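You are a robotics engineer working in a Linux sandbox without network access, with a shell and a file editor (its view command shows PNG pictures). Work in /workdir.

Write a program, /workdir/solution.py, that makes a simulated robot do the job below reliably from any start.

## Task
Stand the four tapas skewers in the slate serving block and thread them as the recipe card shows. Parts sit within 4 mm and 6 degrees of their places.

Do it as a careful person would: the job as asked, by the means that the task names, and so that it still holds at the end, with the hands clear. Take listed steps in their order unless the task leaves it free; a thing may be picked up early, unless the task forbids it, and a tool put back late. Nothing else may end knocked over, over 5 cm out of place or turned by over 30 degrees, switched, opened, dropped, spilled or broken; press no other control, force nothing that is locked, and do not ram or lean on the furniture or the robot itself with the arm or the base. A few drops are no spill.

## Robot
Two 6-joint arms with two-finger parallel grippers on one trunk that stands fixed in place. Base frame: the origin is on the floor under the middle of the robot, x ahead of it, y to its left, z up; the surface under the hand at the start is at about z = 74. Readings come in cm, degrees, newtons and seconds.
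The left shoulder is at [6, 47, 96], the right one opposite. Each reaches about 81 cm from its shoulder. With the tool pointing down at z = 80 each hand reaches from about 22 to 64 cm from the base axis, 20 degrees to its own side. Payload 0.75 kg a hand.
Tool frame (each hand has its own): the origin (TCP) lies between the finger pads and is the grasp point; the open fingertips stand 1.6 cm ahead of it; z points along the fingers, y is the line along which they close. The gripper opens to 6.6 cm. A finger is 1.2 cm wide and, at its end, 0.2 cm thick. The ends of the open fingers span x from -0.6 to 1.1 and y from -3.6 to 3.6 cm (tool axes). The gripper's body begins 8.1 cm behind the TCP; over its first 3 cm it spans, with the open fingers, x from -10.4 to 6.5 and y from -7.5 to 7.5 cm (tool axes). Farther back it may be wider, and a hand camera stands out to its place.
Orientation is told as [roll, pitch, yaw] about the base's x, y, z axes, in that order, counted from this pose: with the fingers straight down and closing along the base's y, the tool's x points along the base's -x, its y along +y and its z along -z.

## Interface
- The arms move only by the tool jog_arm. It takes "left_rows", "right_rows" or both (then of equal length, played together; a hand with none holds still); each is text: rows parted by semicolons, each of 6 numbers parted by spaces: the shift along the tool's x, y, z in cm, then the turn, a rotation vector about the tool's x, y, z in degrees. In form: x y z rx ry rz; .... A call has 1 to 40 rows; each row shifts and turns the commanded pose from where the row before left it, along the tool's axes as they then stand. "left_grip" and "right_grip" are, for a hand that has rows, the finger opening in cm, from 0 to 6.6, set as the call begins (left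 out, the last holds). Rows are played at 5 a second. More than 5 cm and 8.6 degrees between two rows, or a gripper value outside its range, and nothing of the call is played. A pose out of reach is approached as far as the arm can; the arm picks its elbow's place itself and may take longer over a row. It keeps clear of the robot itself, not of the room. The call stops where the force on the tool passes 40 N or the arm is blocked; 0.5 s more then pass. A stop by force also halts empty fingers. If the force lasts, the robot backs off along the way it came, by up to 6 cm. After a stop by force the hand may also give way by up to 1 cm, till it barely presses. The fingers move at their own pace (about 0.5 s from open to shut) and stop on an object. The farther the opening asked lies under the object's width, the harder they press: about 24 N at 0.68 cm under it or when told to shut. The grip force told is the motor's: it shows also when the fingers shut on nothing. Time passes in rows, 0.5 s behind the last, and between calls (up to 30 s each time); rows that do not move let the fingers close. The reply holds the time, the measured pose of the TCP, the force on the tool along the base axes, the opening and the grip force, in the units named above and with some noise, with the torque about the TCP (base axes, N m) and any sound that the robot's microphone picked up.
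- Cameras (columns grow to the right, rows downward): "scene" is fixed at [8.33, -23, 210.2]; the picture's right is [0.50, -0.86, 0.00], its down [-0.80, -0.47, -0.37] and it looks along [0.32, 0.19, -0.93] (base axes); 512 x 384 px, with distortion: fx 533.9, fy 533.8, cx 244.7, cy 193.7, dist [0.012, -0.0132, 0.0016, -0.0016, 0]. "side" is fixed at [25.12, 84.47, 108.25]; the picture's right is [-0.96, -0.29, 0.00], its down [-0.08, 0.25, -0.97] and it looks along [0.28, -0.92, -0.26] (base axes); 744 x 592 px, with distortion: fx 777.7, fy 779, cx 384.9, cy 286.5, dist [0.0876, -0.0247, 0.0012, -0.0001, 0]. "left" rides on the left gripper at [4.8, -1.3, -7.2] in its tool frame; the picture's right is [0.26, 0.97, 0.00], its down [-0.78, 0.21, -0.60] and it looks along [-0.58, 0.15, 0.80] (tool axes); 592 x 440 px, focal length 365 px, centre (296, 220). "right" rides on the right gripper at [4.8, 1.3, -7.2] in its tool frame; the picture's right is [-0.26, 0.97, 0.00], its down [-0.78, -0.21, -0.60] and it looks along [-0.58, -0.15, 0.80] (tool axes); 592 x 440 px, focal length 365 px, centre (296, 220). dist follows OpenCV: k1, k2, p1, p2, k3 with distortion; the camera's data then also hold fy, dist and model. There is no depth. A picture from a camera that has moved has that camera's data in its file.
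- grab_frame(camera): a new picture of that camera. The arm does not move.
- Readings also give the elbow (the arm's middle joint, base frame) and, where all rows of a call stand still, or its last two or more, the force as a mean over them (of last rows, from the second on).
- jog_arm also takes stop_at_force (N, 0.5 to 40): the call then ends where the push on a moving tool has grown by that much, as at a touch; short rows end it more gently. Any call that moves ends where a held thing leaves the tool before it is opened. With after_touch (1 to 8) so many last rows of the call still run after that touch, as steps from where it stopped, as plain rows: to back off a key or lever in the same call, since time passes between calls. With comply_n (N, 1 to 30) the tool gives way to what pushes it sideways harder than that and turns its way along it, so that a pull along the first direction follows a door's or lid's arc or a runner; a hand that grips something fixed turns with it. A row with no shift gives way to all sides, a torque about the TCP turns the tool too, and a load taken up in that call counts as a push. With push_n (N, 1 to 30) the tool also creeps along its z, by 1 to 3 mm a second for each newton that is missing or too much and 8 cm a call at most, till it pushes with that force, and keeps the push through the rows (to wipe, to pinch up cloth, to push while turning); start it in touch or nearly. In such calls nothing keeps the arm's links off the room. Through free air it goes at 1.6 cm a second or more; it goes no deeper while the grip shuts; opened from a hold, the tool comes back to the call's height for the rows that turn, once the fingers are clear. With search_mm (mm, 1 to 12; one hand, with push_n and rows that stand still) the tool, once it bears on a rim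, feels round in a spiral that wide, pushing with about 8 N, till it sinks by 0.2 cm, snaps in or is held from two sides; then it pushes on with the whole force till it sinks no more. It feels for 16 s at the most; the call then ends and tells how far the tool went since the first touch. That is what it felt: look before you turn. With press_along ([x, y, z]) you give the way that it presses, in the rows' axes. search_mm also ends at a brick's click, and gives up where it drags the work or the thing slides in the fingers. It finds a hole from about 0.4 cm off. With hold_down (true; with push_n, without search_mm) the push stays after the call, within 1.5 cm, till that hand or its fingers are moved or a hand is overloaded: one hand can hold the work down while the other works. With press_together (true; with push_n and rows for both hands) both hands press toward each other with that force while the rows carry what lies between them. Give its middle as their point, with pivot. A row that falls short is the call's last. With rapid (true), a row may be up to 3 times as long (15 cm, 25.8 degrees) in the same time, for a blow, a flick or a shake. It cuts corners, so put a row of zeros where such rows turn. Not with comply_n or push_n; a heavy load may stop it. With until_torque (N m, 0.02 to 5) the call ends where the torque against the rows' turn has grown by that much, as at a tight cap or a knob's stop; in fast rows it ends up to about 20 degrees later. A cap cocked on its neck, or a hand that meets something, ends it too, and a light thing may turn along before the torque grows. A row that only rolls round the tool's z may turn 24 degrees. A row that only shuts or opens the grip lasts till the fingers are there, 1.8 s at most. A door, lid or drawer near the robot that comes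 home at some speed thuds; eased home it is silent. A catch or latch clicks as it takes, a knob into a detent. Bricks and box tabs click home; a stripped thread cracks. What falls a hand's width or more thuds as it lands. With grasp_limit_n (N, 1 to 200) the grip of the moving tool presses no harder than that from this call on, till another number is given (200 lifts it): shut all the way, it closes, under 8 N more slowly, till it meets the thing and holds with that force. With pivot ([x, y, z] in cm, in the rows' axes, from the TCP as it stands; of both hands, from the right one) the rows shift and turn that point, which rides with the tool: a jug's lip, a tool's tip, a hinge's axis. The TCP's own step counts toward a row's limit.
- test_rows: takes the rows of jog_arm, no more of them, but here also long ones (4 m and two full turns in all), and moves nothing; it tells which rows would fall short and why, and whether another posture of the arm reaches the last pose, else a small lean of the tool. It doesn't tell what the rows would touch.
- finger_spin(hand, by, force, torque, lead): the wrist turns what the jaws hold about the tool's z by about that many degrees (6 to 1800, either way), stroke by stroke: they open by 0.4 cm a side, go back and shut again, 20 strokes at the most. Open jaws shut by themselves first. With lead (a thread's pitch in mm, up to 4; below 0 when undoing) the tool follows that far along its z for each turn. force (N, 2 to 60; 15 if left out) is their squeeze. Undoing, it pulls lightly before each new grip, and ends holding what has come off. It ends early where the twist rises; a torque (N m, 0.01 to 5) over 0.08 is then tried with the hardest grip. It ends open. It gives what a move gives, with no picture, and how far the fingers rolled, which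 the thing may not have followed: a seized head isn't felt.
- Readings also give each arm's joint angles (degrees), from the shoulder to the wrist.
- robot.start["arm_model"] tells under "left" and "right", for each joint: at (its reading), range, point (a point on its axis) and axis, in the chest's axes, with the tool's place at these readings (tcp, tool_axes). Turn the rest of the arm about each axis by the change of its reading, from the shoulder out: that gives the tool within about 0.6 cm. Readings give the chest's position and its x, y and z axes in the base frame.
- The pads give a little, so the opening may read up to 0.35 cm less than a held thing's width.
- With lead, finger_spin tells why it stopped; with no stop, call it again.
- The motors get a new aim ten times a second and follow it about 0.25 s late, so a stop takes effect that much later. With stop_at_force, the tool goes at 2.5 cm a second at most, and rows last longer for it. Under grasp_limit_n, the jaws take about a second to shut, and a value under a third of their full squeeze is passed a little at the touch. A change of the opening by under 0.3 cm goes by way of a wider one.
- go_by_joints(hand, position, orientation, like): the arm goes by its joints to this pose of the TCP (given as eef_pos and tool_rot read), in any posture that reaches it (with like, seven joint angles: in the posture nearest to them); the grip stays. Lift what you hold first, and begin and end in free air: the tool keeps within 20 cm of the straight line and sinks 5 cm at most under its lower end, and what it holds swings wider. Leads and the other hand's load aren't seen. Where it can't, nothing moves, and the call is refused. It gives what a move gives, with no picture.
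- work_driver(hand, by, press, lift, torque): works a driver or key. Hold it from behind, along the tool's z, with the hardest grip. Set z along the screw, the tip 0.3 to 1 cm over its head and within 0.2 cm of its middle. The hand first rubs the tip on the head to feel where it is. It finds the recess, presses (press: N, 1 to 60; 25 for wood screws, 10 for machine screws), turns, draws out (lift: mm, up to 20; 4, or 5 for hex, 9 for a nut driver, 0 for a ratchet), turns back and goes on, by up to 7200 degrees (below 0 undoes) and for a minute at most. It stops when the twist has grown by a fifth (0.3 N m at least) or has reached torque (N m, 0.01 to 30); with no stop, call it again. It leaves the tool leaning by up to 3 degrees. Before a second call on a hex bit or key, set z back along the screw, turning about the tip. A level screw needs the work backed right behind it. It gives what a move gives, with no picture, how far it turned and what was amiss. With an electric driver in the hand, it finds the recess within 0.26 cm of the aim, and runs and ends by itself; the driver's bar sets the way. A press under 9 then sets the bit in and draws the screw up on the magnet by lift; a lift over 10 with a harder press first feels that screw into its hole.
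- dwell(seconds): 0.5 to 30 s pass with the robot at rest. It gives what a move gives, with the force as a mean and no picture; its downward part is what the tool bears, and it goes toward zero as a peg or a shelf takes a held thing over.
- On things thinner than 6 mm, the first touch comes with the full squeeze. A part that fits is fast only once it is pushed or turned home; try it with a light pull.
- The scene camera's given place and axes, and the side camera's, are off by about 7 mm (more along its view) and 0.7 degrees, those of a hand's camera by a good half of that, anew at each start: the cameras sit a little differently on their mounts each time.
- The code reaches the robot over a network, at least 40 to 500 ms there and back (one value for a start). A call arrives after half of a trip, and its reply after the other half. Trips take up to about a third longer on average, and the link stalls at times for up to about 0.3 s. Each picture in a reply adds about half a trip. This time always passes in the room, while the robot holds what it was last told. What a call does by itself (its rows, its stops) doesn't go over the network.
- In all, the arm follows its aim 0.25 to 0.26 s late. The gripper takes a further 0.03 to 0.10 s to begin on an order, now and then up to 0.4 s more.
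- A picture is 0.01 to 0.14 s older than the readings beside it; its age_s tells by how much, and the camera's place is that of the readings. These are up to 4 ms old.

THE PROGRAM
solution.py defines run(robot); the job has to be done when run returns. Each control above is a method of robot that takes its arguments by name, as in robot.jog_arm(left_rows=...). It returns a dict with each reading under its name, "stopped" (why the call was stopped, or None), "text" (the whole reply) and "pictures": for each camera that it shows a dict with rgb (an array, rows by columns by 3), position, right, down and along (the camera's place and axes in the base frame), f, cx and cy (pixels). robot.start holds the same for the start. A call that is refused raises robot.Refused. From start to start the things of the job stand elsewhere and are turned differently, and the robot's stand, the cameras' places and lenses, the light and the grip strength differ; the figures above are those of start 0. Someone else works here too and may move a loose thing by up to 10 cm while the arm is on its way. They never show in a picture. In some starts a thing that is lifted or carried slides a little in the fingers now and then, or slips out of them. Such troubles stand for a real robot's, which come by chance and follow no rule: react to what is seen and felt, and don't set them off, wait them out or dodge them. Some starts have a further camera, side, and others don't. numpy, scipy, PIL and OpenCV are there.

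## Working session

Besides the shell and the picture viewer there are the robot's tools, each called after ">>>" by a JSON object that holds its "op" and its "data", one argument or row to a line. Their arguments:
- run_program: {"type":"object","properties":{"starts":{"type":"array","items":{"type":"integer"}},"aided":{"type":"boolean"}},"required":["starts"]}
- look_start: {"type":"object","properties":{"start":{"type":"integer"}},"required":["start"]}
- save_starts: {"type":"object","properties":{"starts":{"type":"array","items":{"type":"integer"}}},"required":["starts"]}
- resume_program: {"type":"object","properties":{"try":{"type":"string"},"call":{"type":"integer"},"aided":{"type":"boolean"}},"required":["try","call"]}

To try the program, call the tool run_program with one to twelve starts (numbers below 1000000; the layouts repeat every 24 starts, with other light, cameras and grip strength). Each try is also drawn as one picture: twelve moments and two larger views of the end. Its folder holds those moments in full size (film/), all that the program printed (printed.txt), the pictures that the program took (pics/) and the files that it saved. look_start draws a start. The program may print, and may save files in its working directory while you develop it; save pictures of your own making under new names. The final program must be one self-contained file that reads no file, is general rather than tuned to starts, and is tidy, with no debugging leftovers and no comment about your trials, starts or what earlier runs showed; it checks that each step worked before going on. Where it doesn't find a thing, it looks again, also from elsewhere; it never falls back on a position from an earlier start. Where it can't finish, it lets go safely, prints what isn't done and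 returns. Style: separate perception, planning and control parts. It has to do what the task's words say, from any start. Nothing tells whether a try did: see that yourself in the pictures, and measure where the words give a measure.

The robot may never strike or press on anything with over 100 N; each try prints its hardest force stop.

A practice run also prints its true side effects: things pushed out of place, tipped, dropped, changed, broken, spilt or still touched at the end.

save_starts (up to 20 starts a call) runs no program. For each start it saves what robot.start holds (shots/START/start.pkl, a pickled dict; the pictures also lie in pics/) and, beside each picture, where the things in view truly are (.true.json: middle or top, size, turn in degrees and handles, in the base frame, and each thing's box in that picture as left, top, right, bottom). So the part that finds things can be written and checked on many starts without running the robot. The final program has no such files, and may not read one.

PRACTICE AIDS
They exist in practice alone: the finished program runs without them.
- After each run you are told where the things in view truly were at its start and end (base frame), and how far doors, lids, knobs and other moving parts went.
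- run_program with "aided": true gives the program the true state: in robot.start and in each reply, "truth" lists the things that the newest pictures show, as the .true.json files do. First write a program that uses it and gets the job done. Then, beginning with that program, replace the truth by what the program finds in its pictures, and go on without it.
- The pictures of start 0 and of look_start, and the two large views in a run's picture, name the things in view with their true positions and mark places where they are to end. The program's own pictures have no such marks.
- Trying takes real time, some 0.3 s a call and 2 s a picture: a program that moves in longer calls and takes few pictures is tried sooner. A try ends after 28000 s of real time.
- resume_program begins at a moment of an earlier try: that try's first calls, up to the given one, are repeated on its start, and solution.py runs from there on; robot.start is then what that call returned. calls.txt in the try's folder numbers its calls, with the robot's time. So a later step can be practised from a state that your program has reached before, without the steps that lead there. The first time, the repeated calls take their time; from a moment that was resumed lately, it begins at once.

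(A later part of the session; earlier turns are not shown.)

```bash
cd /workdir; cat src/32_fitting.py src/35_calibration.py src/36_close.py src/38_finding.py
```

```text
# =============================================================================
# Perception: fitting a thing's pose to pictures
# =============================================================================

Fit = namedtuple("Fit", "pose edges colour views doubt")


def leeway(tilt, yaw, sideways, height):
    """How far a pose may be off: turns in degrees and shifts in cm."""
    return np.array([*np.radians([tilt, tilt, yaw]), sideways, sideways, height]) + 1e-4


def best_shift(view, thing, lines, reach):
    """The shift in the picture, up to a reach in pixels, at which an outline fits best."""
    some = slice(None, None, max(1, len(lines.pixels) // 60))
    pixels, normals, outer = lines.pixels[some], lines.normals[some], lines.outer[some]
    depth = np.clip(0.25 * view.scale(place(thing.pose)), 2.0, 5.0) * normals[outer]
    shift, step = np.zeros(2), max(1.0, reach / 10)
    while step >= 0.7:
        steps = np.arange(-(reach // step), reach // step + 1) * step
        shifts = shift + np.stack(np.meshgrid(steps, steps), -1).reshape(-1, 2)
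        at = pixels + shifts[:, None]
        seen = view.within(at)
        contrast = view.contrast(at, normals * max(1.0, step / 2.5))
        merit = np.mean(contrast / (contrast + 2 * FAINTEST_EDGE) * seen, 1)
        if outer.any() and thing.name != "skewer":
            wide = depth * max(1.0, step / 3)
            inside, outside = (likeness(view.tone(at[:, outer] + side * wide), thing.name) for side in (-1, 1))
            merit += 0.6 * np.mean((inside - outside) * seen[:, outer], 1)
        shift, reach, step = shifts[merit.argmax()], step, step / 2
    return shift


def edges_shown(thing, view, lines, shift=(0.0, 0.0)):
    """From 0 to 1 for each point of an outline: whether the picture has an edge there."""
    offsets, strength = view.find_edges(lines.pixels + shift, lines.normals * lines.zooms, 3)
    tolerance = max(1.0, 0.05 * view.scale(place(thing.pose)))
    return np.clip(strength / FAINTEST_EDGE - 1.0, 0.0, 1.0) * np.exp(-0.5 * (offsets / tolerance) ** 2)


def colour_shown(thing, view, lines, shift):
    """From 0 to 1 for each point of an outline: whether the thing's colour lies inside it."""
    depth = np.clip(0.3 * view.scale(place(thing.pose)), 2.0, 8.0)
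    return likeness(view.tone((lines.pixels + shift - depth * lines.normals)[lines.outer]), thing.name)


def agreement(thing, view, bodies=()):
    """The share of a thing's expected edges that a view shows; 0 if too few are in sight."""
    lines = outline(thing.shape, thing.pose, view, bodies)
    return np.mean(edges_shown(thing, view, lines)) if len(lines.points) >= 8 else 0.0


def fit(thing, views, spread, search=0.0, bodies=(), slack=0.03, basis=np.eye(3), reaches=(0.25, 0.14, 0.08)):
    """The pose near a thing's believed one that best fits the edges in some views.

    The spread tells how far the belief may be off along the basis' axes, the search how far to look
    for the thing in each picture and the slack how far each camera may be off, both in cm.
    """
    pivot = frame(place(thing.pose), basis)
    relative = inverse(pivot) @ thing.pose
    trial, shifts = Thing(thing.name, thing.pose), {}
    for view in views:
        lines = outline(thing.shape, thing.pose, view, bodies)
        if len(lines.points) >= 10:
            reach = search * view.scale(place(thing.pose))
            shifts[view] = best_shift(view, thing, lines, reach) if search else np.zeros(2)
    views = list(shifts)
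    if not views:
        return Fit(thing.pose, 0.0, 0.0, 0, spread)
    scales = np.array([view.scale(place(thing.pose)) for view in views])
    spread = np.concatenate([spread, np.repeat(0.4 + slack * scales, 2)])
    values = np.zeros(len(spread))
    for reach in reaches:
        sightings = [sight_edges(view, outline(thing.shape, trial.pose, view, bodies), max(2.0, reach * scale),
                                 shifts[view]) for view, scale in zip(views, scales)]
        if not values.any():
            values[6:] = np.concatenate(list(shifts.values()))

        def residuals(probe):
            pose = pivot @ nudge(probe[:, :6]) @ relative
            return np.concatenate([misses(view, inverse(view.pose) @ pose, sighting)
                                   + probe[:, 6 + 2 * k:8 + 2 * k] @ sighting.normals.T
                                   for k, (view, sighting) in enumerate(zip(views, sightings))], -1)

        weights = np.concatenate([0.3 * sighting.weights for sighting in sightings])
        values, covariance = settle(residuals, values, spread, weights, max(0.6, 0.3 * reach * scales.mean()))
        trial.pose = pivot @ nudge(values[:6]) @ relative
        shifts = dict(zip(views, values[6:].reshape(-1, 2)))
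    shown = [(view, outline(thing.shape, trial.pose, view, bodies)) for view in views]
    edges = np.concatenate([edges_shown(trial, view, lines, shifts[view]) for view, lines in shown])
    colour = np.concatenate([colour_shown(trial, view, lines, shifts[view]) for view, lines in shown])
    return Fit(trial.pose, edges.sum() / (len(edges) + 3), colour.sum() / (len(colour) + 1), len(views),
               np.sqrt(np.diag(covariance)[:6]))


# =============================================================================
# Perception: where the tools and their cameras truly are
# =============================================================================

class Calibration:
    """How an arm's readings relate to the true poses of its tool and its camera.

    The errors are six joint offsets, the give of four joints under the arm's weight, a shift of the
    shoulder, and a turn and a shift of the camera on its mount.
    """

    SPREAD = np.concatenate([np.radians([0.8] * 3 + [2.5] * 3 + [0.6] * 4), [0.3] * 3,
                             np.radians([0.35] * 3), [0.25, 0.25, 0.7]])
    MOUNT = slice(13, 19)

    def __init__(self, hand, nominal_mount, lens):
        self.hand, self.nominal_mount, self.lens = hand, nominal_mount, lens
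        self.errors = np.zeros(len(self.SPREAD))
        self.wood = np.zeros(3, np.float32)

    def deflection(self, joints, errors):
        give = np.zeros(errors.shape[:-1] + (6,))
        give[..., 1:5] = errors[..., 6:10]
        return errors[..., :6] + give * gravity_load(self.hand, joints)

    def tool(self, joints, errors=None):
        errors = self.errors if errors is None else errors
        return shifted(forward(self.hand, joints + self.deflection(joints, errors)), errors[..., 10:13])

    def mount(self, errors=None):
        return self.nominal_mount @ nudge((self.errors if errors is None else errors)[..., self.MOUNT])

    def joints_for(self, tool):
        """The joint readings at which the tool truly has a pose."""
        true = backward(self.hand, shifted(tool, -self.errors[10:13]))
        return true - self.deflection(true - self.errors[:6], self.errors)

    def span(self, tool):
        """How far the wrist is from the shoulder at a tool pose."""
        return np.linalg.norm(wrist_offset(self.hand, shifted(tool, -self.errors[10:13])), axis=-1)

    def view(self, picture, joints, opening):
        view = View(picture)
        view.joints, view.opening = joints, opening
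        return self.situate(view)

    def situate(self, view):
        """Puts a view of this hand's camera where it truly was."""
        view.tool, view.wood = self.tool(view.joints), self.wood
        view.pose, view.screens = view.tool @ self.mount(), finger_bodies(view.tool, view.opening)
        return view


def table_tone(views):
    """The tone of the table's wood in one camera's views."""
    spots = np.stack(np.meshgrid(np.arange(24.0, 70.0), np.arange(-45.0, 45.0), [TABLE]), -1).reshape(-1, 3)
    return commonest(np.concatenate([tones(view.sample(view.project(spots[view.shows(spots, margin=0.8)])))
                                     for view in views]))


def sight_fingers(calibration, views):
    """Finds the fingers' outline, which stays put while the table moves behind it, and fits the mount to it."""
    view = views[0]
    steady = np.percentile([other.rgb[..., 0] for other in views], 75, axis=0).astype(np.float32)
    stretches = [(np.linspace(start, end, count), np.tile(np.subtract(end, start), (count, 1)),
                  np.tile(outward, (count, 1))) for start, end, outward, count in FINGER_OUTLINE]
    points, tangents, outward = (np.concatenate(column) for column in zip(*stretches))
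    fingers = finger_frames(view.opening)
    points = np.concatenate([carry(finger, points) for finger in fingers])
    tangents, outward = (np.concatenate([ways @ axes(finger) for finger in fingers]) for ways in (tangents, outward))
    errors, sighting = np.zeros(6), None
    for reach in (45, 25, 10, 5, 3):
        seen_from = inverse(calibration.nominal_mount @ nudge(errors))
        local = carry(seen_from, points)
        across = np.cross(tangents @ axes(seen_from).T, local)
        normals = unit(across[:, :2] * np.sign(np.sum(across * (outward @ axes(seen_from).T), 1))[:, None])
        offsets = np.arange(-reach - 2.0, reach + 2.1, 0.25)
        pixels = view.pixels(local)[:, None] + offsets[:, None] * normals[:, None]
        profile = view.sample(pixels, steady)
        rise = (profile[:, 8:] - profile[:, :-8]) * (profile[:, :-8] < 0.6 * np.median(steady[:120]))
        rise = cv2.GaussianBlur(rise * view.within(pixels[:, 4:-4]), (9, 1), 2.0)
        found = pixels[np.arange(len(points)), rise.argmax(1) + 4]
        sighting = Sighting(points, found, normals, 1.0 * (rise.max(1) > 12.0))
        errors, _ = settle(lambda trial: misses(view, inverse(calibration.nominal_mount @ nudge(trial)), sighting),
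                           errors, Calibration.SPREAD[Calibration.MOUNT], 0.2 * sighting.weights, max(0.5, reach / 6), 6)
    calibration.errors[Calibration.MOUNT] = errors
    return sighting


def flat_nudge(values):
    """The frame for a shift along the table and a turn about the vertical."""
    return frame(values * [1.0, 1.0, 0.0], about(2, values[..., 2]))


def adjust(calibrations, block, views, fingers, sightings, softness):
    """Fits the arms' errors and the block's pose to the sightings of the block and of the fingers."""
    count, origin = len(Calibration.SPREAD), block.pose

    def residuals(trial):
        pose, rows = origin @ flat_nudge(trial[:, :3]), []
        for number, hand in enumerate(HANDS):
            errors = trial[:, 3 + number * count:][:, :count]
            mount = calibrations[hand].mount(errors)
            rows.append(misses(views[hand][0], inverse(mount), fingers[hand]))
            for view, sighting in sightings[hand]:
                camera = calibrations[hand].tool(view.joints, errors) @ mount
                rows.append(misses(view, inverse(camera) @ pose, sighting))
        return np.concatenate(rows, -1)

    weights = np.concatenate([part for hand in HANDS for part in
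                              [3.0 * fingers[hand].weights] + [sighting.weights for _, sighting in sightings[hand]]])
    start = np.concatenate([np.zeros(3)] + [calibrations[hand].errors for hand in HANDS])
    spread = np.concatenate([[3.0, 3.0, 0.1], Calibration.SPREAD, Calibration.SPREAD])
    values, _ = settle(residuals, start, spread, 0.1 * weights, softness, 5)
    block.pose = origin @ flat_nudge(values[:3])
    for number, hand in enumerate(HANDS):
        calibrations[hand].errors = values[3 + number * count:][:count]
        for view in views[hand]:
            calibrations[hand].situate(view)


def calibrate(calibrations, block, views):
    """Calibrates both arms on their views of the block. Returns the share of its edges that fit, by hand."""
    fingers = {}
    for hand in HANDS:
        calibrations[hand].errors[:] = 0.0
        calibrations[hand].wood = table_tone(views[hand])
        fingers[hand] = sight_fingers(calibrations[hand], views[hand])
        for view in views[hand]:
            calibrations[hand].situate(view)
    for search, reach in ((70, 12), (30, 8), (0, 6), (0, 3), (0, 2)):
        sightings = {hand: [] for hand in HANDS}
        for hand, view in ((hand, view) for hand in HANDS for view in views[hand]):
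            lines = outline(block.shape, block.pose, view)
            if len(lines.points) > 30:
                shift = best_shift(view, block, lines, search) if search else (0.0, 0.0)
                sightings[hand].append((view, sight_edges(view, lines, reach, shift)))
        adjust(calibrations, block, views, fingers, sightings, reach / 4)
    return {hand: np.median([agreement(block, view) for view in views[hand]]) for hand in HANDS}


# =============================================================================
# Perception: things in the hand and right before it
# =============================================================================

def is_lying(thing):
    return tilt_of(thing.pose) > np.radians(15)


def own_heading(thing):
    """The heading that tells how a thing is turned; round things that stand have none to tell."""
    if is_lying(thing):
        return heading_of(thing.pose[:3, 2])
    return heading_of(thing.pose[:3, 0]) if thing.name == "manchego" else 0.0


def off_square(angle):
    """An angle less the nearest multiple of a quarter turn."""
    return (angle + np.pi / 4) % (np.pi / 2) - np.pi / 4


def pressed_side(load):
    """The direction, in a load's own frame, along which the pads press it."""
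    across = load.pose[1, :3]
    if load.name == "manchego" or abs(across[2]) > 0.8:
        return np.sign(across) * (np.abs(across) == np.abs(across).max())
    return unit(across * [1.0, 1.0, 0.0])


def pressed_width(load):
    return np.ptp(load.shape.parts[0].corners @ pressed_side(load))


def fit_held(load, view):
    """The find of a load, which is posed in the tool's frame and may have slid or turned between the pads."""
    squared = turn_between(axes(load.pose) @ pressed_side(load), [0.0, 1.0, 0.0]) @ axes(load.pose)
    rotations = [squared, axes(load.pose)] + [about(1, np.radians(angle)) @ squared for angle in (8, -8, 18, -18, 32, -32)]
    spread = np.array([*np.radians([3.0, 8.0, 3.0]), 0.25, 0.06, 0.25])
    best = None
    for search, rotation in itertools.product((0.3, 0.9), rotations):
        guess = Thing(load.name, view.tool @ frame(place(load.pose) * [1.0, 0.0, 1.0], rotation))
        found = fit(guess, [view], spread, search, slack=0.0, basis=axes(view.tool))
        best = found if best is None or found.edges > best.edges + 0.02 else best
        if best.edges > SURE:
            break
    return Find(best.edges, Thing(load.name, inverse(view.tool) @ best.pose))


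# =============================================================================
# Perception: finding things on the table
# =============================================================================

CELL = 0.5
GRID = np.stack(np.meshgrid(np.arange(16.0, 92.0, CELL), np.arange(-76.0, 70.0, CELL), [0.0], indexing="ij"), -1)[:, :, 0]
WORKTOP = (GRID[..., 0] > 19.5) & (GRID[..., 0] < 82.0) & (GRID[..., 1] > -72.0) & (GRID[..., 1] < 60.0)
SURE, LIKELY, SLAB_EDGES = 0.78, 0.55, 0.55


def mosaic(views, heights, measure, bodies=()):
    """Maps of the table at given heights: the mean of some measures over the views that show a cell."""
    points = (GRID + np.multiply.outer(heights, UP)).reshape(-1, 3)
    total, maps = np.zeros(len(points)), 0.0
    for view in views:
        seen = view.shows(points, bodies, 0.3)
        sight = place(view.pose) - points[seen]
        weight = sight[:, 2] ** 2 / np.sum(sight * sight, 1)
        values = np.array(measure(view, view.project(points[seen])))
        maps = maps + np.zeros((len(values), len(points)))
        total[seen] += weight
        maps[:, seen] += weight * values
    return (maps / (total + 0.1)).reshape((-1,) + GRID.shape[:2]).astype(np.float32)


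def colours(*names):
    def measure(view, pixels):
        tone = view.tone(pixels)
        return [likeness(tone, name) for name in names]
    return measure


def dark_spots(view, pixels):
    """A measure that shows pale things on a pale board by their bore or their shade."""
    light, strength = tones(view.rgb)[..., 0], []
    for width in (3.0, 8.0):
        smooth = cv2.GaussianBlur(light, (0, 0), width)
        xx, xy, yy = (cv2.Sobel(smooth, -1, 2 - k, k, scale=0.25) for k in range(3))
        strength.append(width**2 * (0.5 * (xx + yy) - np.hypot(0.5 * (xx - yy), xy)))
    return [np.clip(view.sample(pixels, cv2.dilate(np.max(strength, 0), np.ones((7, 7)))) / 0.1, 0.0, 1.0)]


def peaks(merit, count, apart):
    """The highest spots of a map, or of a stack of maps, some way apart: layer, place and merit of each."""
    merit, found = merit.reshape((-1,) + GRID.shape[:2]).copy(), []
    for _ in range(count):
        layer, row, column = np.unravel_index(merit.argmax(), merit.shape)
        found.append((layer, GRID[row, column], merit.max()))
        merit[:, np.linalg.norm(GRID - GRID[row, column], axis=-1) < apart] = -1.0
    return found


def slab_guesses(views, name, count, bodies=()):
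    """The likeliest poses of a flat-topped thing, or of the card by its foot."""
    half = SHAPES[name].half
    height, middle = half[2], np.zeros(3)
    yaws = np.radians(np.arange(0.0, 180.0, 4.0))
    if name == "card":
        height, middle, half, yaws = 0.0, np.array([2.0, 0.0, 0.0]), np.array([2.0, half[1]]), yaws / 2 - np.pi / 4
    colour, wood = mosaic(views, TABLE + height, colours(name, "wood"), bodies)
    steps = np.arange(-50, 51) * CELL
    offsets = np.stack(np.meshgrid(steps, steps, [0.0], indexing="ij"), -1)[:, :, 0]
    merits = []
    for yaw in yaws:
        local = offsets @ about(2, yaw) - middle
        beyond = (np.abs(local[..., :2]) - half[:2]).max(-1)
        inside, around = beyond < -0.3, (beyond > 0.3) & (beyond < 2.5) & ((name != "card") | (local[..., 0] < 0))
        inside, around = np.float32(inside / inside.sum()), np.float32(around / around.sum())
        standing_out = cv2.filter2D(colour, -1, inside - around, borderType=cv2.BORDER_CONSTANT)
        on_wood = cv2.filter2D(wood, -1, around, borderType=cv2.BORDER_CONSTANT)
        merits.append(standing_out * np.minimum(1.0, 0.1 + 1.5 * on_wood))
    return [frame(spot + TABLE * UP, about(2, yaws[layer])) for layer, spot, _ in peaks(np.array(merits), count, 10.0)]


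def bodies_of(things, but=None):
    return [body for thing in things if thing is not but for body in thing.bodies()]


def near(thing, spot, distance):
    """Whether a thing is within a distance of a spot, seen from above."""
    return np.linalg.norm((place(thing.pose) - spot)[:2]) < distance


def best_views(views, thing, bodies, count=4):
    """The views that show most of a thing and from nearest, taken from places apart."""
    points = carry(thing.pose, thing.shape.skin[::len(thing.shape.skin) // 24 + 1])
    merits = np.array([view.shows(points, bodies, -0.2).mean() for view in views])
    merits = (merits > 0.15) * merits**2 * [min(view.scale(points.mean(0)), 25.0) for view in views]
    sights, chosen = unit([place(view.pose) - points.mean(0) for view in views]), []
    while len(chosen) < count and merits.max() > 0.0:
        chosen.append(merits.argmax())
        merits *= np.minimum(1.0, 0.4 + 1.5 * np.linalg.norm(sights - sights[chosen[-1]], axis=1))
        merits[chosen] = 0.0
    return [views[index] for index in chosen]


def covered(spots, things, names, margin):
    """Whether spots lie within a margin of things of some kinds, seen from above; all behind the card counts."""
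    within = np.zeros(spots.shape[:-1], bool)
    for thing in (thing for thing in things if thing.name in names):
        x, y, _ = np.moveaxis((spots - place(thing.pose)) * [1.0, 1.0, 0.0], -1, 0)
        if thing.name in SLABS:
            x, y, _ = np.moveaxis(carry(inverse(thing.pose), spots), -1, 0)
        along = x > -margin if thing.name == "card" else np.abs(x) < thing.shape.half[0] + margin
        within |= along & (np.abs(y) < thing.shape.half[1] + margin)
    return within


def support(spots, slabs):
    """The height of what lies under spots."""
    return TABLE + np.max([SHAPES[name].half[2] * covered(spots, slabs, (name,), 0.0)
                           for name in ("block", "rack", "board")], 0)


def above_ground(points, slabs):
    """How far points are from the table and from what stands on it; negative inside."""
    return np.min([points[..., 2] - TABLE] + [slab.shape.parts[0].distance(carry(inverse(slab.pose), points))
                                             for slab in slabs], 0)


def postures(name):
    """The ways in which a piece can come to rest: on an end, on its side or leaning."""
    standing = about(2, np.radians(np.arange(0.0, 90.0, 15.0 if name == "manchego" else 90.0)))
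    lying = about(2, np.radians(np.arange(0.0, 180.0, 15.0))) @ about(1, np.pi / 2)
    return standing, lying, about(2, np.radians(np.arange(0.0, 360.0, 30.0))) @ about(1, np.pi / 4)


def bore_shown(piece, views, bodies):
    """From -1 to 1: whether the piece's bore is dark in the views that should show it."""
    evidence = 0.0
    for view in views:
        sight = place(inverse(piece.pose) @ view.pose)
        end = np.sign(sight[2]) * piece.shape.half[2]
        points = carry(piece.pose, np.concatenate([ring(0.12, end, 4), ring(0.62, end, 8)]))
        if abs(unit(sight)[2]) > 0.4 and view.shows(points, bodies).all():
            light = view.tone(view.project(points))[:, 0]
            evidence += np.clip((np.median(light[4:]) - light[:4].mean()) / 0.15 - 1.0, -1.0, 1.0)
    return evidence / max(len(views), 1)


Find = namedtuple("Find", "merit thing")


def merit_of(find):
    return find.merit


def judge(name, found, views, bodies, slabs):
    """How credible a fit is, by its edges, its colour and its bore, and by whether it rests on something."""
    thing = Thing(name, found.pose)
    afloat = above_ground(carry(found.pose, thing.shape.points), slabs).min()
    merit = found.edges + (0.12 * bore_shown(thing, views, bodies) if name in PIECES else 0.0)
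    merit *= min(1.0, found.colour / 0.25) * np.exp(-excess(abs(afloat) - 0.35, 0.5))
    thing.pose = shifted(thing.pose, -afloat * UP)
    return Find(0.0 if covered(place(found.pose)[None], slabs, ("card",), 0.5)[0] else merit, thing)


def identify(name, spot, views, things):
    """The best find of a piece that lies near a spot, in whichever posture."""
    slabs = [thing for thing in things if thing.name in SLABS]
    piece = Thing(name, frame(spot + (support(spot[None], slabs)[0] + 1.0 - spot[2]) * UP))
    bodies = bodies_of([thing for thing in things if near(thing, spot, thing.shape.extent + 5.0)])
    views = best_views(views, piece, bodies, 5)
    first = fit(piece, views, leeway(0.0, 30.0, 1.0, 0.5), 1.5, bodies, reaches=(0.4, 0.25))
    best = judge(name, first, views, bodies, slabs)
    for rotations, tilt in zip(postures(name), (2.0, 10.0, 15.0)):
        trials = [fit(Thing(name, frame(place(first.pose), rotation)), views, leeway(tilt, 10.0, 0.5, 0.5), 0.0,
                      bodies, reaches=(0.4, 0.25, 0.14, 0.08)) for rotation in rotations]
        best = max([best] + [judge(name, trial, views, bodies, slabs) for trial in trials], key=merit_of)
        if best.merit > SURE or max(trial.edges * min(1.0, trial.colour / 0.25) for trial in trials) < 0.25:
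            break
    return best


def piece_spots(views, things, name):
    """Spots where a piece of a kind may lie, the likeliest first."""
    slabs = [thing for thing in things if thing.name in SLABS]
    heights, bodies = support(GRID, slabs), bodies_of(slabs)
    colour = mosaic(views, heights + 1.3, colours(name), bodies)[0]
    maps = [cv2.GaussianBlur(colour, (0, 0), 1.2) - cv2.GaussianBlur(colour, (0, 0), 5.0)]
    if name == "onion":
        pale = covered(GRID, slabs, ("card",), 3.0) | covered(GRID, slabs, ("board",), 1.0)
        dark = cv2.GaussianBlur(mosaic(views, heights + 1.8, dark_spots, bodies)[0], (0, 0), 0.7)
        maps = [maps[0] * ~pale, 0.6 * dark * pale]
    ground = WORKTOP & ~covered(GRID, slabs, ("card", "rack"), 0.3) & ~covered(GRID, things, PIECES + ("skewer",), 0.5)
    found = [peak for merit in maps for peak in peaks(merit * ground, 16, 2.0)]
    return [spot for _, spot, merit in sorted(found, key=lambda peak: -peak[2]) if merit > 0.08]


def distinct(finds, missing, least):
    """The best finds that have a least merit, no two at one place and no more of a kind than are missing."""
    things = []
    for merit, thing in sorted(finds, key=merit_of, reverse=True):
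        if (merit > least and sum(other.name == thing.name for other in things) < missing[thing.name]
                and not any(near(other, place(thing.pose), 1.5) for other in things)):
            things.append(thing)
    return things


def find_pieces(views, things, missing):
    """Pieces that are not among the known things; missing tells how many of each kind."""
    finds = []
    for name in sorted((name for name in PIECES if missing[name] > 0), key=lambda name: name == "onion"):
        for spot in piece_spots(views, things + distinct(finds, missing, SURE), name):
            sure = distinct(finds, missing, SURE)
            if sum(piece.name == name for piece in sure) >= missing[name]:
                break
            if not any(near(piece, spot, 1.5) for piece in sure):
                finds.append(identify(name, spot, views, things + sure))
    return distinct([find for find in finds if not any(
        near(thing, place(find.thing.pose), 1.2) for thing in things if thing.name in PIECES)], missing, LIKELY)


def share_in_sight(thing, views):
    points = carry(thing.pose, thing.shape.skin)
    return np.any([view.shows(points) for view in views], 0).mean()


def fit_slab(slab, views, bodies):
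    return fit(slab, best_views(views, slab, bodies, 6), leeway(0.0, 4.0, 1.5, 0.0), 2.0, bodies,
               reaches=(1.0, 0.5, 0.25, 0.1))


def fit_seated(thing, views, bodies):
    """The find of a thing that should sit in a hole or on a skewer, a cube at whichever turn."""
    turns = np.radians(np.arange(0.0, 90.0, 15.0 if thing.name == "manchego" else 90.0))
    spread = leeway(1.5, 8.0 * (thing.name == "manchego"), 0.2, 0.15)
    fits = [fit(Thing(thing.name, thing.pose @ frame(rotation=about(2, angle))), views, spread, 0.4, bodies)
            for angle in turns]
    best = max(fits, key=lambda found: found.edges)
    return Find(best.edges * min(1.0, best.colour / 0.2), Thing(thing.name, best.pose))


def find_skewers(views, things, missing):
    """Skewers that are not among the known things."""
    rack, finds = next(thing for thing in things if thing.name == "rack"), []
    for along in RACK_HOLES if missing["skewer"] else ():
        skewer = Thing("skewer", rack.pose @ frame((along, 0.0, COLLAR_IN_RACK)))
        if not any(thing.name == "skewer" and near(thing, place(skewer.pose), 1.5) for thing in things):
            finds.append(fit_seated(skewer, best_views(views, skewer, bodies_of(things)), bodies_of(things)))
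    return distinct(finds, missing, LIKELY)
```

```bash
cd /workdir; cat src/39_table.py src/40_room.py src/42_looks.py src/45_grasps.py
```

```text
# =============================================================================
# Perception: keeping track of everything on the table
# =============================================================================

class Table:
    """What is known of the slabs, of the loose things and of the stack in each of the block's holes."""

    def __init__(self, slabs):
        self.slabs, self.unsure = slabs, set(slabs)
        self.block, self.rack, self.card = (next(slab for slab in slabs if slab.name == name)
                                            for name in ("block", "rack", "card"))
        self.loose, self.held = [], None
        self.stacks = [[] for _ in BLOCK_HOLES]

    def things(self, but=()):
        return [thing for thing in self.slabs + self.loose + sum(self.stacks, []) if thing not in but]

    def missing(self):
        """How many things of each kind are not accounted for."""
        known = self.things(but=self.unsure) + [self.held] * (self.held is not None)
        return (Counter(sum(RECIPE, ())) + Counter(slab.name for slab in self.slabs)
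                - Counter(thing.name for thing in known))

    def open_holes(self):
        """The holes that still lack the lowest unfinished layer."""
        layer = min(len(stack) for stack in self.stacks)
        return [hole for hole, stack in enumerate(self.stacks) if len(stack) == layer < len(RECIPE)]

    def next_on(self, hole):
        """The thing that belongs in a hole next, posed as it will sit there."""
        names = [layer[hole] for layer in RECIPE[:len(self.stacks[hole]) + 1]]
        halves = [COLLAR_TOP] + [SHAPES[name].half[2] for name in names[1:]]
        height = COLLAR_IN_BLOCK + sum(halves[:-1]) + sum(halves[1:])
        return Thing(names[-1], self.block.pose @ frame((BLOCK_HOLES[hole], 0.0, height)))

    def foreseen(self, layers, but=None):
        """The table as it will be with so many layers done and one thing out of the way."""
        later = copy.copy(self)
        done = sum(RECIPE[:layers], ())
        later.loose = [thing for thing in self.loose if thing.name not in done and thing is not but]
        later.stacks = [[thing for thing in stack if thing is not but] for stack in self.stacks]
        for hole, stack in enumerate(later.stacks):
            while len(stack) < layers:
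                stack.append(later.next_on(hole))
        return later

    def take(self, thing):
        for group in [self.loose] + self.stacks:
            if thing in group:
                group.remove(thing)
        self.held = thing

    def put(self, pose, hole):
        self.held.pose, self.held.put_aside = pose, hole is None
        (self.loose if hole is None else self.stacks[hole]).append(self.held)
        self.held = None

    def update(self, views):
        """Checks the known things that the views show, and searches the views for the missing ones."""
        for slab in self.slabs:
            self.locate(slab, views)
        self.loose = [thing for thing in self.loose if self.confirm(thing, views, self.follow) is not False]
        if self.block not in self.unsure:
            self.check_stacks(views)
        self.loose += find_skewers(views, self.things(), self.missing())
        self.loose += find_pieces(views, self.things(), self.missing())

    def locate(self, slab, views):
        """Fits a slab to the views where it was, or else wherever it has got to."""
        if share_in_sight(slab, views) < 0.5 and slab not in self.unsure:
            return
        others = [other for other in self.slabs if other is not slab and other not in self.unsure]
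        best = fit_slab(slab, views, bodies_of(others))
        if best.edges < SLAB_EDGES:
            guesses = [Thing(slab.name, pose) for pose in slab_guesses(views, slab.name, 4, bodies_of(others))]
            fits = [fit_slab(guess, views, bodies_of(others)) for guess in guesses if share_in_sight(guess, views) > 0.6
                    and not any(near(other, place(guess.pose), 5.0) for other in others)]
            best = max([best] + fits, key=lambda found: found.edges)
        if best.edges < SLAB_EDGES:
            self.unsure.add(slab)
            return
        self.unsure.discard(slab)
        pose = best.pose
        if pose[:3, 0] @ slab.pose[:3, 0] < 0.0:
            pose = pose @ frame(rotation=about(2, np.pi))
        for thing in sum(self.stacks, []) if slab is self.block else ():
            thing.pose = pose @ inverse(slab.pose) @ thing.pose
        slab.pose = pose

    def confirm(self, thing, views, check):
        """Whether a check finds a thing at its place; None if the views do not show that place well."""
        bodies = bodies_of([other for other in self.things(but=[thing])
                            if near(other, place(thing.pose), other.shape.extent + 12.0)])
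        views = [view for view in best_views(views, thing, bodies) if view.scale(place(thing.pose)) > 7.0
                 and len(outline(thing.shape, thing.pose, view, bodies).points) > 15]
        if len(views) < 2:
            return None
        found = check(thing, views, bodies)
        if found.merit > LIKELY:
            thing.pose = found.thing.pose
        return bool(found.merit > LIKELY)

    def follow(self, thing, views, bodies):
        if thing.name in PIECES:
            return identify(thing.name, place(thing.pose), views, self.things(but=[thing]))
        return judge(thing.name, fit(thing, views, leeway(3.0, 5.0, 0.5, 0.2), 0.8, bodies), views, bodies, self.slabs)

    def check_stacks(self, views):
        """Takes from each stack what is no longer on top of it, or adds what has fallen into place."""
        for hole, stack in enumerate(self.stacks):
            while stack and self.confirm(stack[-1], views, fit_seated) is False:
                stack.pop()
            while len(stack) < len(RECIPE):
                expected = self.next_on(hole)
                if not self.missing()[expected.name] or not self.confirm(expected, views, fit_seated):
                    break
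                stack.append(expected)


# =============================================================================
# Planning: reach, clearance and routes
# =============================================================================

LOWEST_JOINTS = np.radians([-130.0, -55.0, -70.0, -130.0, 10.0, -168.0])
HIGHEST_JOINTS = np.radians([130.0, 69.6, 78.0, 130.0, 122.0, 168.0])
LONGEST_SPAN = 60.0
AMPLE = 2.5
PALM_POINTS = np.concatenate([body.corners for body in PALM])


def strain(calibration, tools):
    """A cost for each tool pose that grows toward the limits of the arm, and is infinite beyond them."""
    joints, span = calibration.joints_for(tools), calibration.span(tools)
    _, shoulder, _, forearm, pitch, roll = np.moveaxis(np.degrees(joints), -1, 0)
    cost = (excess(span - 56.0, 3.0) + excess(shoulder - 63.0, 4.0) + excess(32.0 - pitch, 12.0)
            + excess(pitch - 108.0, 10.0) + (forearm / 70.0) ** 2 + (roll / 170.0) ** 2)
    within = np.all((joints > LOWEST_JOINTS) & (joints < HIGHEST_JOINTS), -1) & (span < LONGEST_SPAN)
    return np.where(within, cost, np.inf)


def hand_distance(points, openings):
    """The distance of points, given in the tool's frame, from the hand."""
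    folded = points.copy()
    folded[:, 1] = np.abs(folded[:, 1]) - openings / 2
    return np.min([body.distance(folded) for body in FINGER_BODIES] + [body.distance(points) - 0.1 for body in PALM], 0)


class Room:
    """What a hand has to keep clear of: some things, and all that is below a floor."""

    def __init__(self, things, floor=TABLE):
        self.floor = floor
        self.skin = np.concatenate([carry(thing.pose, thing.shape.skin) for thing in things])
        self.tree = KDTree(self.skin)
        self.slabs = [(thing.shape.parts[0], inverse(thing.pose)) for thing in things if thing.name in SLABS]
        self.slabs.append((PEDESTAL, np.eye(4)))

    def above_slabs(self, points):
        return np.min([points[..., 2] - self.floor] + [body.distance(carry(back, points.reshape(-1, 3))).reshape(
            points.shape[:-1]) for body, back in self.slabs], 0)

    def clearance(self, hand, tools, opening, load=None):
        """The gap, up to an ample one, that each tool pose leaves; the load is a thing posed in the tool's frame."""
        openings = np.broadcast_to(opening, len(tools))
        finger = FINGER + np.multiply.outer(openings / 2, [0.0, 1.0, 0.0])[:, None]
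        fingers = np.concatenate([finger, finger * [1.0, -1.0, 1.0]], 1)
        tips = np.where(fingers[..., 2] > 0.0, 4.0, 1.0)
        gaps = np.minimum((self.above_slabs(carry(tools, fingers)) * tips).min(1),
                          self.above_slabs(carry(tools, PALM_POINTS)).min(1) - 0.1)
        for first in range(0, len(tools), 100):
            batch = slice(first, first + 100)
            gaps[batch] = np.minimum(gaps[batch], self.skin_gaps(hand, tools[batch], openings[batch]))
        if load is not None:
            beads = carry(tools @ load.pose, load.shape.beads[:, :3])
            near = self.tree.query(beads, distance_upper_bound=6.0)[0]
            gaps = np.minimum(gaps, (np.minimum(near, self.above_slabs(beads)) - load.shape.beads[:, 3]).min(1))
        return np.minimum(gaps, AMPLE)

    def skin_gaps(self, hand, tools, openings):
        gaps = np.full(len(tools), AMPLE)
        wrists = place(tools) - HAND_LENGTH * tools[:, :3, 2]
        middles = 0.5 * (wrists + place(tools))
        skin = self.skin[np.all((self.skin > middles.min(0) - 16.0) & (self.skin < middles.max(0) + 16.0), 1)]
        which, point = np.nonzero(np.sum(skin * skin, 1) - 2 * middles @ skin.T < 16.0**2 - np.sum(middles**2, 1)[:, None])
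        local = np.einsum("ni,nij->nj", skin[point] - place(tools)[which], axes(tools)[which])
        near = (local[:, 2] < 1.7 + AMPLE) & ((local[:, 2] < -6.8 + AMPLE) | (np.abs(local[:, 0]) < 2.7 + AMPLE))
        np.minimum.at(gaps, which[near], hand_distance(local[near], openings[which[near]]))
        tall = self.skin[self.skin[:, 2] > TABLE + 8.0][::3]
        if len(tall):
            forearms = linkage(hand, backward(hand, tools))[0] - wrists
            offsets = tall - wrists[:, None]
            along = np.clip(np.einsum("mni,mi->mn", offsets, forearms) / FOREARM**2, 0.0, 1.0)
            gaps = np.minimum(gaps, np.linalg.norm(offsets - along[..., None] * forearms[:, None], axis=2).min(1) - 4.5)
        return gaps


def raised(hand, tool, height):
    """A tool pose lifted to a height, and drawn toward the shoulder as far as that takes."""
    tool = shifted(tool, max(0.0, height - place(tool)[2]) * UP)
    wrist = wrist_offset(hand, tool)
    beyond = np.linalg.norm(wrist[:2]) - np.sqrt((LONGEST_SPAN - 1.5) ** 2 - wrist[2] ** 2)
    return shifted(tool, -max(0.0, beyond) * unit(wrist * [1.0, 1.0, 0.0]))


def straight(calibration, start, end, step):
    """Joint readings along the straight way between two tool poses, about a step apart."""
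    distance, angle = gap(start, end)
    count = int(np.ceil(max(distance, 30.0 * angle, 1e-3) / step))
    return calibration.joints_for(between(start, end, np.arange(1, count + 1) / count))


def swing(calibration, start, end, step):
    """Joint readings that change evenly between two tool poses."""
    first, last = calibration.joints_for(start), calibration.joints_for(end)
    count = int(np.ceil(max(gap(start, end)[0], 30.0 * np.abs(last - first).max(), 1e-3) / step))
    return np.linspace(first, last, count + 1)[1:]


def route(calibration, room, start, goal, opening, load=None):
    """Joint readings on a way to a goal that passes over whatever lies between; None if there is none."""
    hand, best = calibration.hand, (np.inf, None)
    for height in (0.0, 83.0, 88.0, 93.0, 97.0, 102.0, 108.0):
        over = [raised(hand, tool, height) if place(tool)[2] < height else tool for tool in (start, goal)]
        joints = np.concatenate([straight(calibration, start, over[0], 1.0), swing(calibration, *over, 1.0),
                                 straight(calibration, over[1], goal, 1.0)])
        tools = calibration.tool(joints)
        gaps = room.clearance(hand, tools, opening, load)
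        gone = np.linalg.norm(place(tools)[:, None] - [place(start), place(goal)], axis=2)
        lack = np.max(np.minimum(AMPLE - 0.3, np.min(0.8 * gaps[[0, -1]] + 0.1 * gone, 1)) - gaps)
        if np.all((joints > LOWEST_JOINTS - 0.05) & (joints < HIGHEST_JOINTS + 0.05)) and lack < best[0]:
            best = (lack, joints if gaps.min() >= min(0.0, gaps[0] - 0.1) else None)
        if best[0] <= 0.0:
            break
    return best[1]


# =============================================================================
# Planning: where to look from
# =============================================================================

def lookouts(calibration, room, random):
    """Random tool poses high over the table from which the hand's camera looks down."""
    side = np.sign(SHOULDER[calibration.hand][1])
    joints = np.radians(random.uniform([-35, -25, -55, -45, 45, -160], [70, 55, 45, 45, 115, 160], (9000, 6)))
    tools = calibration.tool(joints * [-side, 1, 1, 1, 1, 1])
    x, y, z = place(tools).T
    tools = tools[(x > 24.0) & (x < 72.0) & (side * y > -14.0) & (side * y < 62.0) & (z > 93.0) & (z < 108.0)
                  & ((tools @ calibration.mount())[:, 2, 2] < -0.62) & (tools[:, 2, 2] < -0.6)]
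    tools = tools[np.isfinite(strain(calibration, tools))]
    return tools[room.clearance(calibration.hand, shifted(tools, -2.0 * UP), WIDEST) >= AMPLE]


def prospects(calibration, tools, points, opening=WIDEST, load=None):
    """For each tool pose and point, how well the camera would see it: 0 if not at all, else its pixels to the cm."""
    lens, mount = calibration.lens, calibration.mount()
    local = carry(inverse(tools @ mount), points)
    seen = lens.within(lens.pixels(local), 15.0)
    for body, pose in finger_bodies(np.eye(4), opening) + (load.bodies() if load else []):
        camera = inverse(pose) @ mount
        seen[seen] = ~body.cuts(place(camera), carry(camera, local[seen]), 0.2)
    return seen * lens.focal[0] / np.linalg.norm(local, axis=-1)


def in_order(calibration, tools, start):
    """Tool poses ordered so that each is near the one before."""
    joints, left, ordered = [calibration.joints_for(tool) for tool in tools], list(range(len(tools))), []
    while left:
        ordered.append(min(left, key=lambda index: np.abs((joints[index] - start) * [2, 2, 2, 1, 1, 1]).max()))
        start = joints[ordered[-1]]
        left.remove(ordered[-1])
    return [tools[index] for index in ordered]


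def calibration_poses(calibration, room, block, random, count=8):
    """Tool poses that show the block from postures as unlike each other as can be."""
    tools = lookouts(calibration, room, random)
    seen = prospects(calibration, tools, carry(block.pose, block.shape.skin[::6]))
    merit = np.mean(np.minimum(seen, 11.0), 1)
    tools = tools[merit >= min(0.8 * merit.max(), np.sort(merit)[-5 * count])]
    joints = calibration.joints_for(tools) * [2.0, 2.0, 1.5, 1.5, 1.5, 0.8]
    chosen = [int(np.argmin(np.linalg.norm(joints - joints.mean(0), axis=1)))]
    while len(chosen) < count:
        chosen.append(int(np.linalg.norm(joints[:, None] - joints[chosen], axis=2).min(1).argmax()))
    return list(tools[chosen])


def worth(calibration, tools, points):
    """From 0 to 1 for each tool pose and point: whether the camera would see it steeply and from near."""
    steep = unit(place(tools @ calibration.mount())[:, None] - points)[..., 2]
    return np.clip(prospects(calibration, tools, points) / 4.0 - 1.5, 0.0, 1.0) * np.clip(4.0 * steep - 2.0, 0.0, 1.0)


def covering_poses(calibrations, room, points, wanted, random):
    """For each hand, tool poses that between them show each point as often as is wanted."""
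    options = {hand: lookouts(calibrations[hand], room, random) for hand in HANDS}
    worths = np.concatenate([worth(calibrations[hand], options[hand], points) for hand in HANDS])
    eyes = np.concatenate([place(options[hand] @ calibrations[hand].mount()) for hand in HANDS])
    options, chosen = [(hand, tool) for hand in HANDS for tool in options[hand]], {hand: [] for hand in HANDS}
    while True:
        gains = np.minimum(worths, wanted).sum(1)
        best = gains.argmax()
        if gains[best] < max(0.3, 0.025 * len(points)):
            return chosen
        chosen[options[best][0]].append(options[best][1])
        wanted = np.maximum(wanted - worths[best], 0.0)
        worths[np.linalg.norm(eyes - eyes[best], axis=1) < 8.0] = 0.0


def vantage(calibration, room, tool, points, opening, load, apart_from, random):
    """A free tool pose near another that shows some points well, and from other sides than some eyes do."""
    offsets = random.uniform([-6.0, -6.0, 0.0], [6.0, 6.0, 7.0], (500, 3)) - 3.0 * tool[:3, 2] * [1.0, 1.0, 0.0]
    turns = random.normal(0.0, 0.16, (500, 3))
    tools = frame(place(tool) + offsets, turn(turns) @ axes(tool))
    merit = (np.minimum(prospects(calibration, tools, points, opening, load), 22.0).mean(1) / 4.0
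             - 0.3 * strain(calibration, tools) - 0.08 * np.linalg.norm(offsets, axis=1) - np.linalg.norm(turns, axis=1))
    sights = unit(place(tools @ calibration.mount()) - points.mean(0))
    if len(apart_from):
        parallax = np.linalg.norm(sights[:, None] - unit(np.array(apart_from) - points.mean(0)), axis=2).min(1)
        merit += 6.0 * np.minimum(parallax, 0.45)
    best = np.argsort(-merit)[:min(80, np.isfinite(merit).sum())]
    if len(best):
        best = best[room.clearance(calibration.hand, tools[best], opening, load) > 1.6]
    return tools[best[0]] if len(best) else None


def spots_around(spot, radius):
    spots = GRID[::5, ::5][WORKTOP[::5, ::5]] + (TABLE + 1.0) * UP
    return spots[np.linalg.norm((spots - spot)[:, :2], axis=1) < radius]


# =============================================================================
# Planning: grasps, and moves of one thing from where it is to where it belongs
# =============================================================================

BACK_OFF, RELEASE = 7.0, 0.9
PAD_MIDDLE, FINGERTIP = 0.3, 1.66
TIGHTEST = 0.05
ANY_TURN, QUARTER_TURNS = np.radians(np.arange(0.0, 360.0, 10.0)), np.radians(np.arange(0.0, 360.0, 90.0))

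# A place for a thing: its pose there, the turns about its own axis that will do, how far above the pose
# the straight way in begins and the thing may be let go, what is around, and the block's hole if it is one.
Berth = namedtuple("Berth", "pose turns entry highest_release room hole")
# How to pick: how much wider than the thing the fingers open, how far past its middle they reach,
# the step between the poses that are tried and how far the hand banks, both in degrees.
Style = namedtuple("Style", "cost spare depth step banks")
PICK_STYLES = (Style(0.0, 1.6, 0.8, 5.0, (0.0,)),
               Style(2.0, 0.8, 0.4, 2.5, (-8.0, 0.0, 8.0)),
               Style(5.0, 0.6, 0.15, 1.25, (-15.0, -8.0, 0.0, 8.0, 15.0)))
Pick = namedtuple("Pick", "cost tool grip opening")
Placing = namedtuple("Placing", "cost pose drop")
Move = namedtuple("Move", "cost thing hand pick berth way")


def backed(tools, distance):
    return tools @ frame(np.multiply.outer(distance, -UP))


def crowding(gaps):
    return np.where(gaps > TIGHTEST, 2.0 * excess(1.3 - gaps, 1.0), np.inf)


def hold_tools(thing, headings, leans, banks, deepest):
    """Tool poses that have a thing between the fingertips, which stay above its underside."""
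    half = thing.shape.parts[0].corners.max(0)
    beneath = min(half[0], half[2]) - 0.25 - 0.5 * np.abs(np.sin(leans)) - (half[0] + 0.4) * np.abs(np.sin(banks))
    ahead = np.minimum(np.maximum(beneath / np.cos(leans), 0.35), deepest)
    grasp = np.stack([np.full(len(leans), PAD_MIDDLE), np.zeros(len(leans)), FINGERTIP - ahead], -1)
    tools = frame(place(thing.pose), leaning(headings, leans, banks)) @ frame(-grasp)
    return shifted(tools, np.multiply.outer(np.maximum(ahead * np.cos(leans) - beneath, 0.0), UP))


def picks_in_style(calibration, room, thing, style):
    """The best way to pick a thing up for each way that it can sit in the hand."""
    lying = is_lying(thing)
    square, askew = np.radians(np.arange(0.0, 360.0, 2 * style.step)), [0.0]
    if thing.name == "manchego" or lying:
        square = own_heading(thing) + QUARTER_TURNS
        askew = np.radians(np.arange(-30.0, 30.1, 1.5 * style.step))
    square, askew, leans, banks = (grid.ravel() for grid in np.meshgrid(
        square, askew, np.radians(np.arange(-55.0, 55.1, style.step)), np.radians(style.banks)))
    tools = hold_tools(thing, square + askew, leans, banks, style.depth)
    grips = inverse(hold_tools(thing, square, leans, 0.0 * banks, style.depth)) @ thing.pose
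    half = thing.shape.parts[0].corners.max(0)
    openings = style.spare + 2 * (half.max() if lying else half[0]) + 2.0 * np.abs(np.sin(askew))
    if thing.name == "manchego":
        openings += 2.0 * np.abs(np.sin(banks))
    cost = (style.cost + strain(calibration, tools) + (leans / 0.7) ** 2 + (askew / 0.2) ** 2 + (banks / 0.2) ** 2
            + 0.2 * strain(calibration, backed(tools, BACK_OFF)) + 0.2 * strain(calibration, shifted(tools, 2.0 * UP)))
    if thing.name == "skewer":
        cost[np.abs(grips[:, 1, 2]) > 0.3] = np.inf
    worst = np.zeros(len(cost))
    for distance in (0.0, 1.0, 2.5, 4.5, BACK_OFF):
        left = np.isfinite(cost + worst)
        if left.any():
            worst[left] = np.maximum(worst[left], crowding(room.clearance(
                calibration.hand, backed(tools[left], distance), openings[left])))
    cost, best = cost + worst, {}
    for index in np.argsort(cost)[:np.isfinite(cost).sum()]:
        best.setdefault(tuple(np.round(grips[index, :3, 2] * 15.0) + 0.0), index)
    return [Pick(cost[index], tools[index], grips[index], openings[index]) for index in best.values()]


def picks(calibration, room, thing):
    """Ways to pick a thing up; the more cramped styles are tried where the others give no good way."""
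    found = []
    for style in PICK_STYLES:
        if not any(pick.cost < style.cost + 3.0 for pick in found):
            found += picks_in_style(calibration, room, thing, style)
    return found


def following(tool, before, after):
    """A tool pose, planned for a thing as it seemed to lie before, for where it has been seen since."""
    swing = about(2, off_square(own_heading(after) - own_heading(before)))
    return frame(place(after.pose), swing) @ frame(-place(before.pose)) @ tool


def placings(calibration, name, grips, berth):
    """The best way to bring a thing into a berth, or None, for each way that it sits in the hand."""
    hand, poses = calibration.hand, berth.pose @ frame(rotation=about(2, berth.turns))
    if name != "skewer":
        poses = np.concatenate([poses, poses @ frame(rotation=about(0, np.pi))])
    owner, poses = np.repeat(np.arange(len(grips)), len(poses)), np.tile(poses, (len(grips), 1, 1))
    tools = poses @ inverse(np.array(grips))[owner]
    sensible = (tools[:, 2, 2] < -np.cos(np.radians(68))) & (np.abs(tools[:, 2, 1]) < 0.35)
    owner, poses, tools = owner[sensible], poses[sensible], tools[sensible]
    opening = RELEASE + 2 * SHAPES[name].parts[0].corners[:, 0].max()
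    worst, cost, drops = np.zeros(len(tools)), np.full(len(tools), np.inf), np.zeros(len(tools))
    for height in np.linspace(berth.entry, 0.0, int(berth.entry / 1.1) + 2):
        here = np.where(np.isfinite(worst), strain(calibration, shifted(tools, height * UP)), np.inf)
        left = np.isfinite(here)
        if left.any():
            here[left] += crowding(berth.room.clearance(hand, shifted(tools[left], height * UP), opening))
        worst = np.maximum(worst, here)
        if height <= berth.highest_release:
            better = worst + 1.2 * height + 1.5 * (height > 0.0) < cost
            cost[better], drops[better] = (worst + 1.2 * height + 1.5 * (height > 0.0))[better], height
    cost += (np.arccos(np.minimum(-tools[:, 2, 2], 1.0)) / 0.7) ** 2
    best = [None] * len(grips)
    for index in np.argsort(cost)[:np.isfinite(cost).sum()]:
        best[owner[index]] = best[owner[index]] or Placing(cost[index], poses[index], drops[index])
    return best


def cost_of(option):
    return option.cost


def cheapest(options):
    return min((option for option in options if option is not None), key=cost_of, default=None)


def pick_options(calibrations, things, thing):
    """By hand, the ways to pick up one of some things."""
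    room = Room(things)
    return {hand: picks(calibrations[hand], room, thing) for hand in HANDS if within_reach(hand, thing.pose)}


def within_reach(hand, pose):
    return np.linalg.norm((place(pose) - SHOULDER[hand])[:2]) < LONGEST_SPAN + HAND_LENGTH


def direct_move(calibrations, thing, options, berth):
    """The best move of a thing straight into a berth, by one of its picks; None if there is none."""
    moves = []
    for hand, choices in options.items():
        if choices and within_reach(hand, berth.pose):
            ways = placings(calibrations[hand], thing.name, [pick.grip for pick in choices], berth)
            moves += [Move(pick.cost + way.cost, thing, hand, pick, berth, way)
                      for pick, way in zip(choices, ways) if way]
    return cheapest(moves)
```

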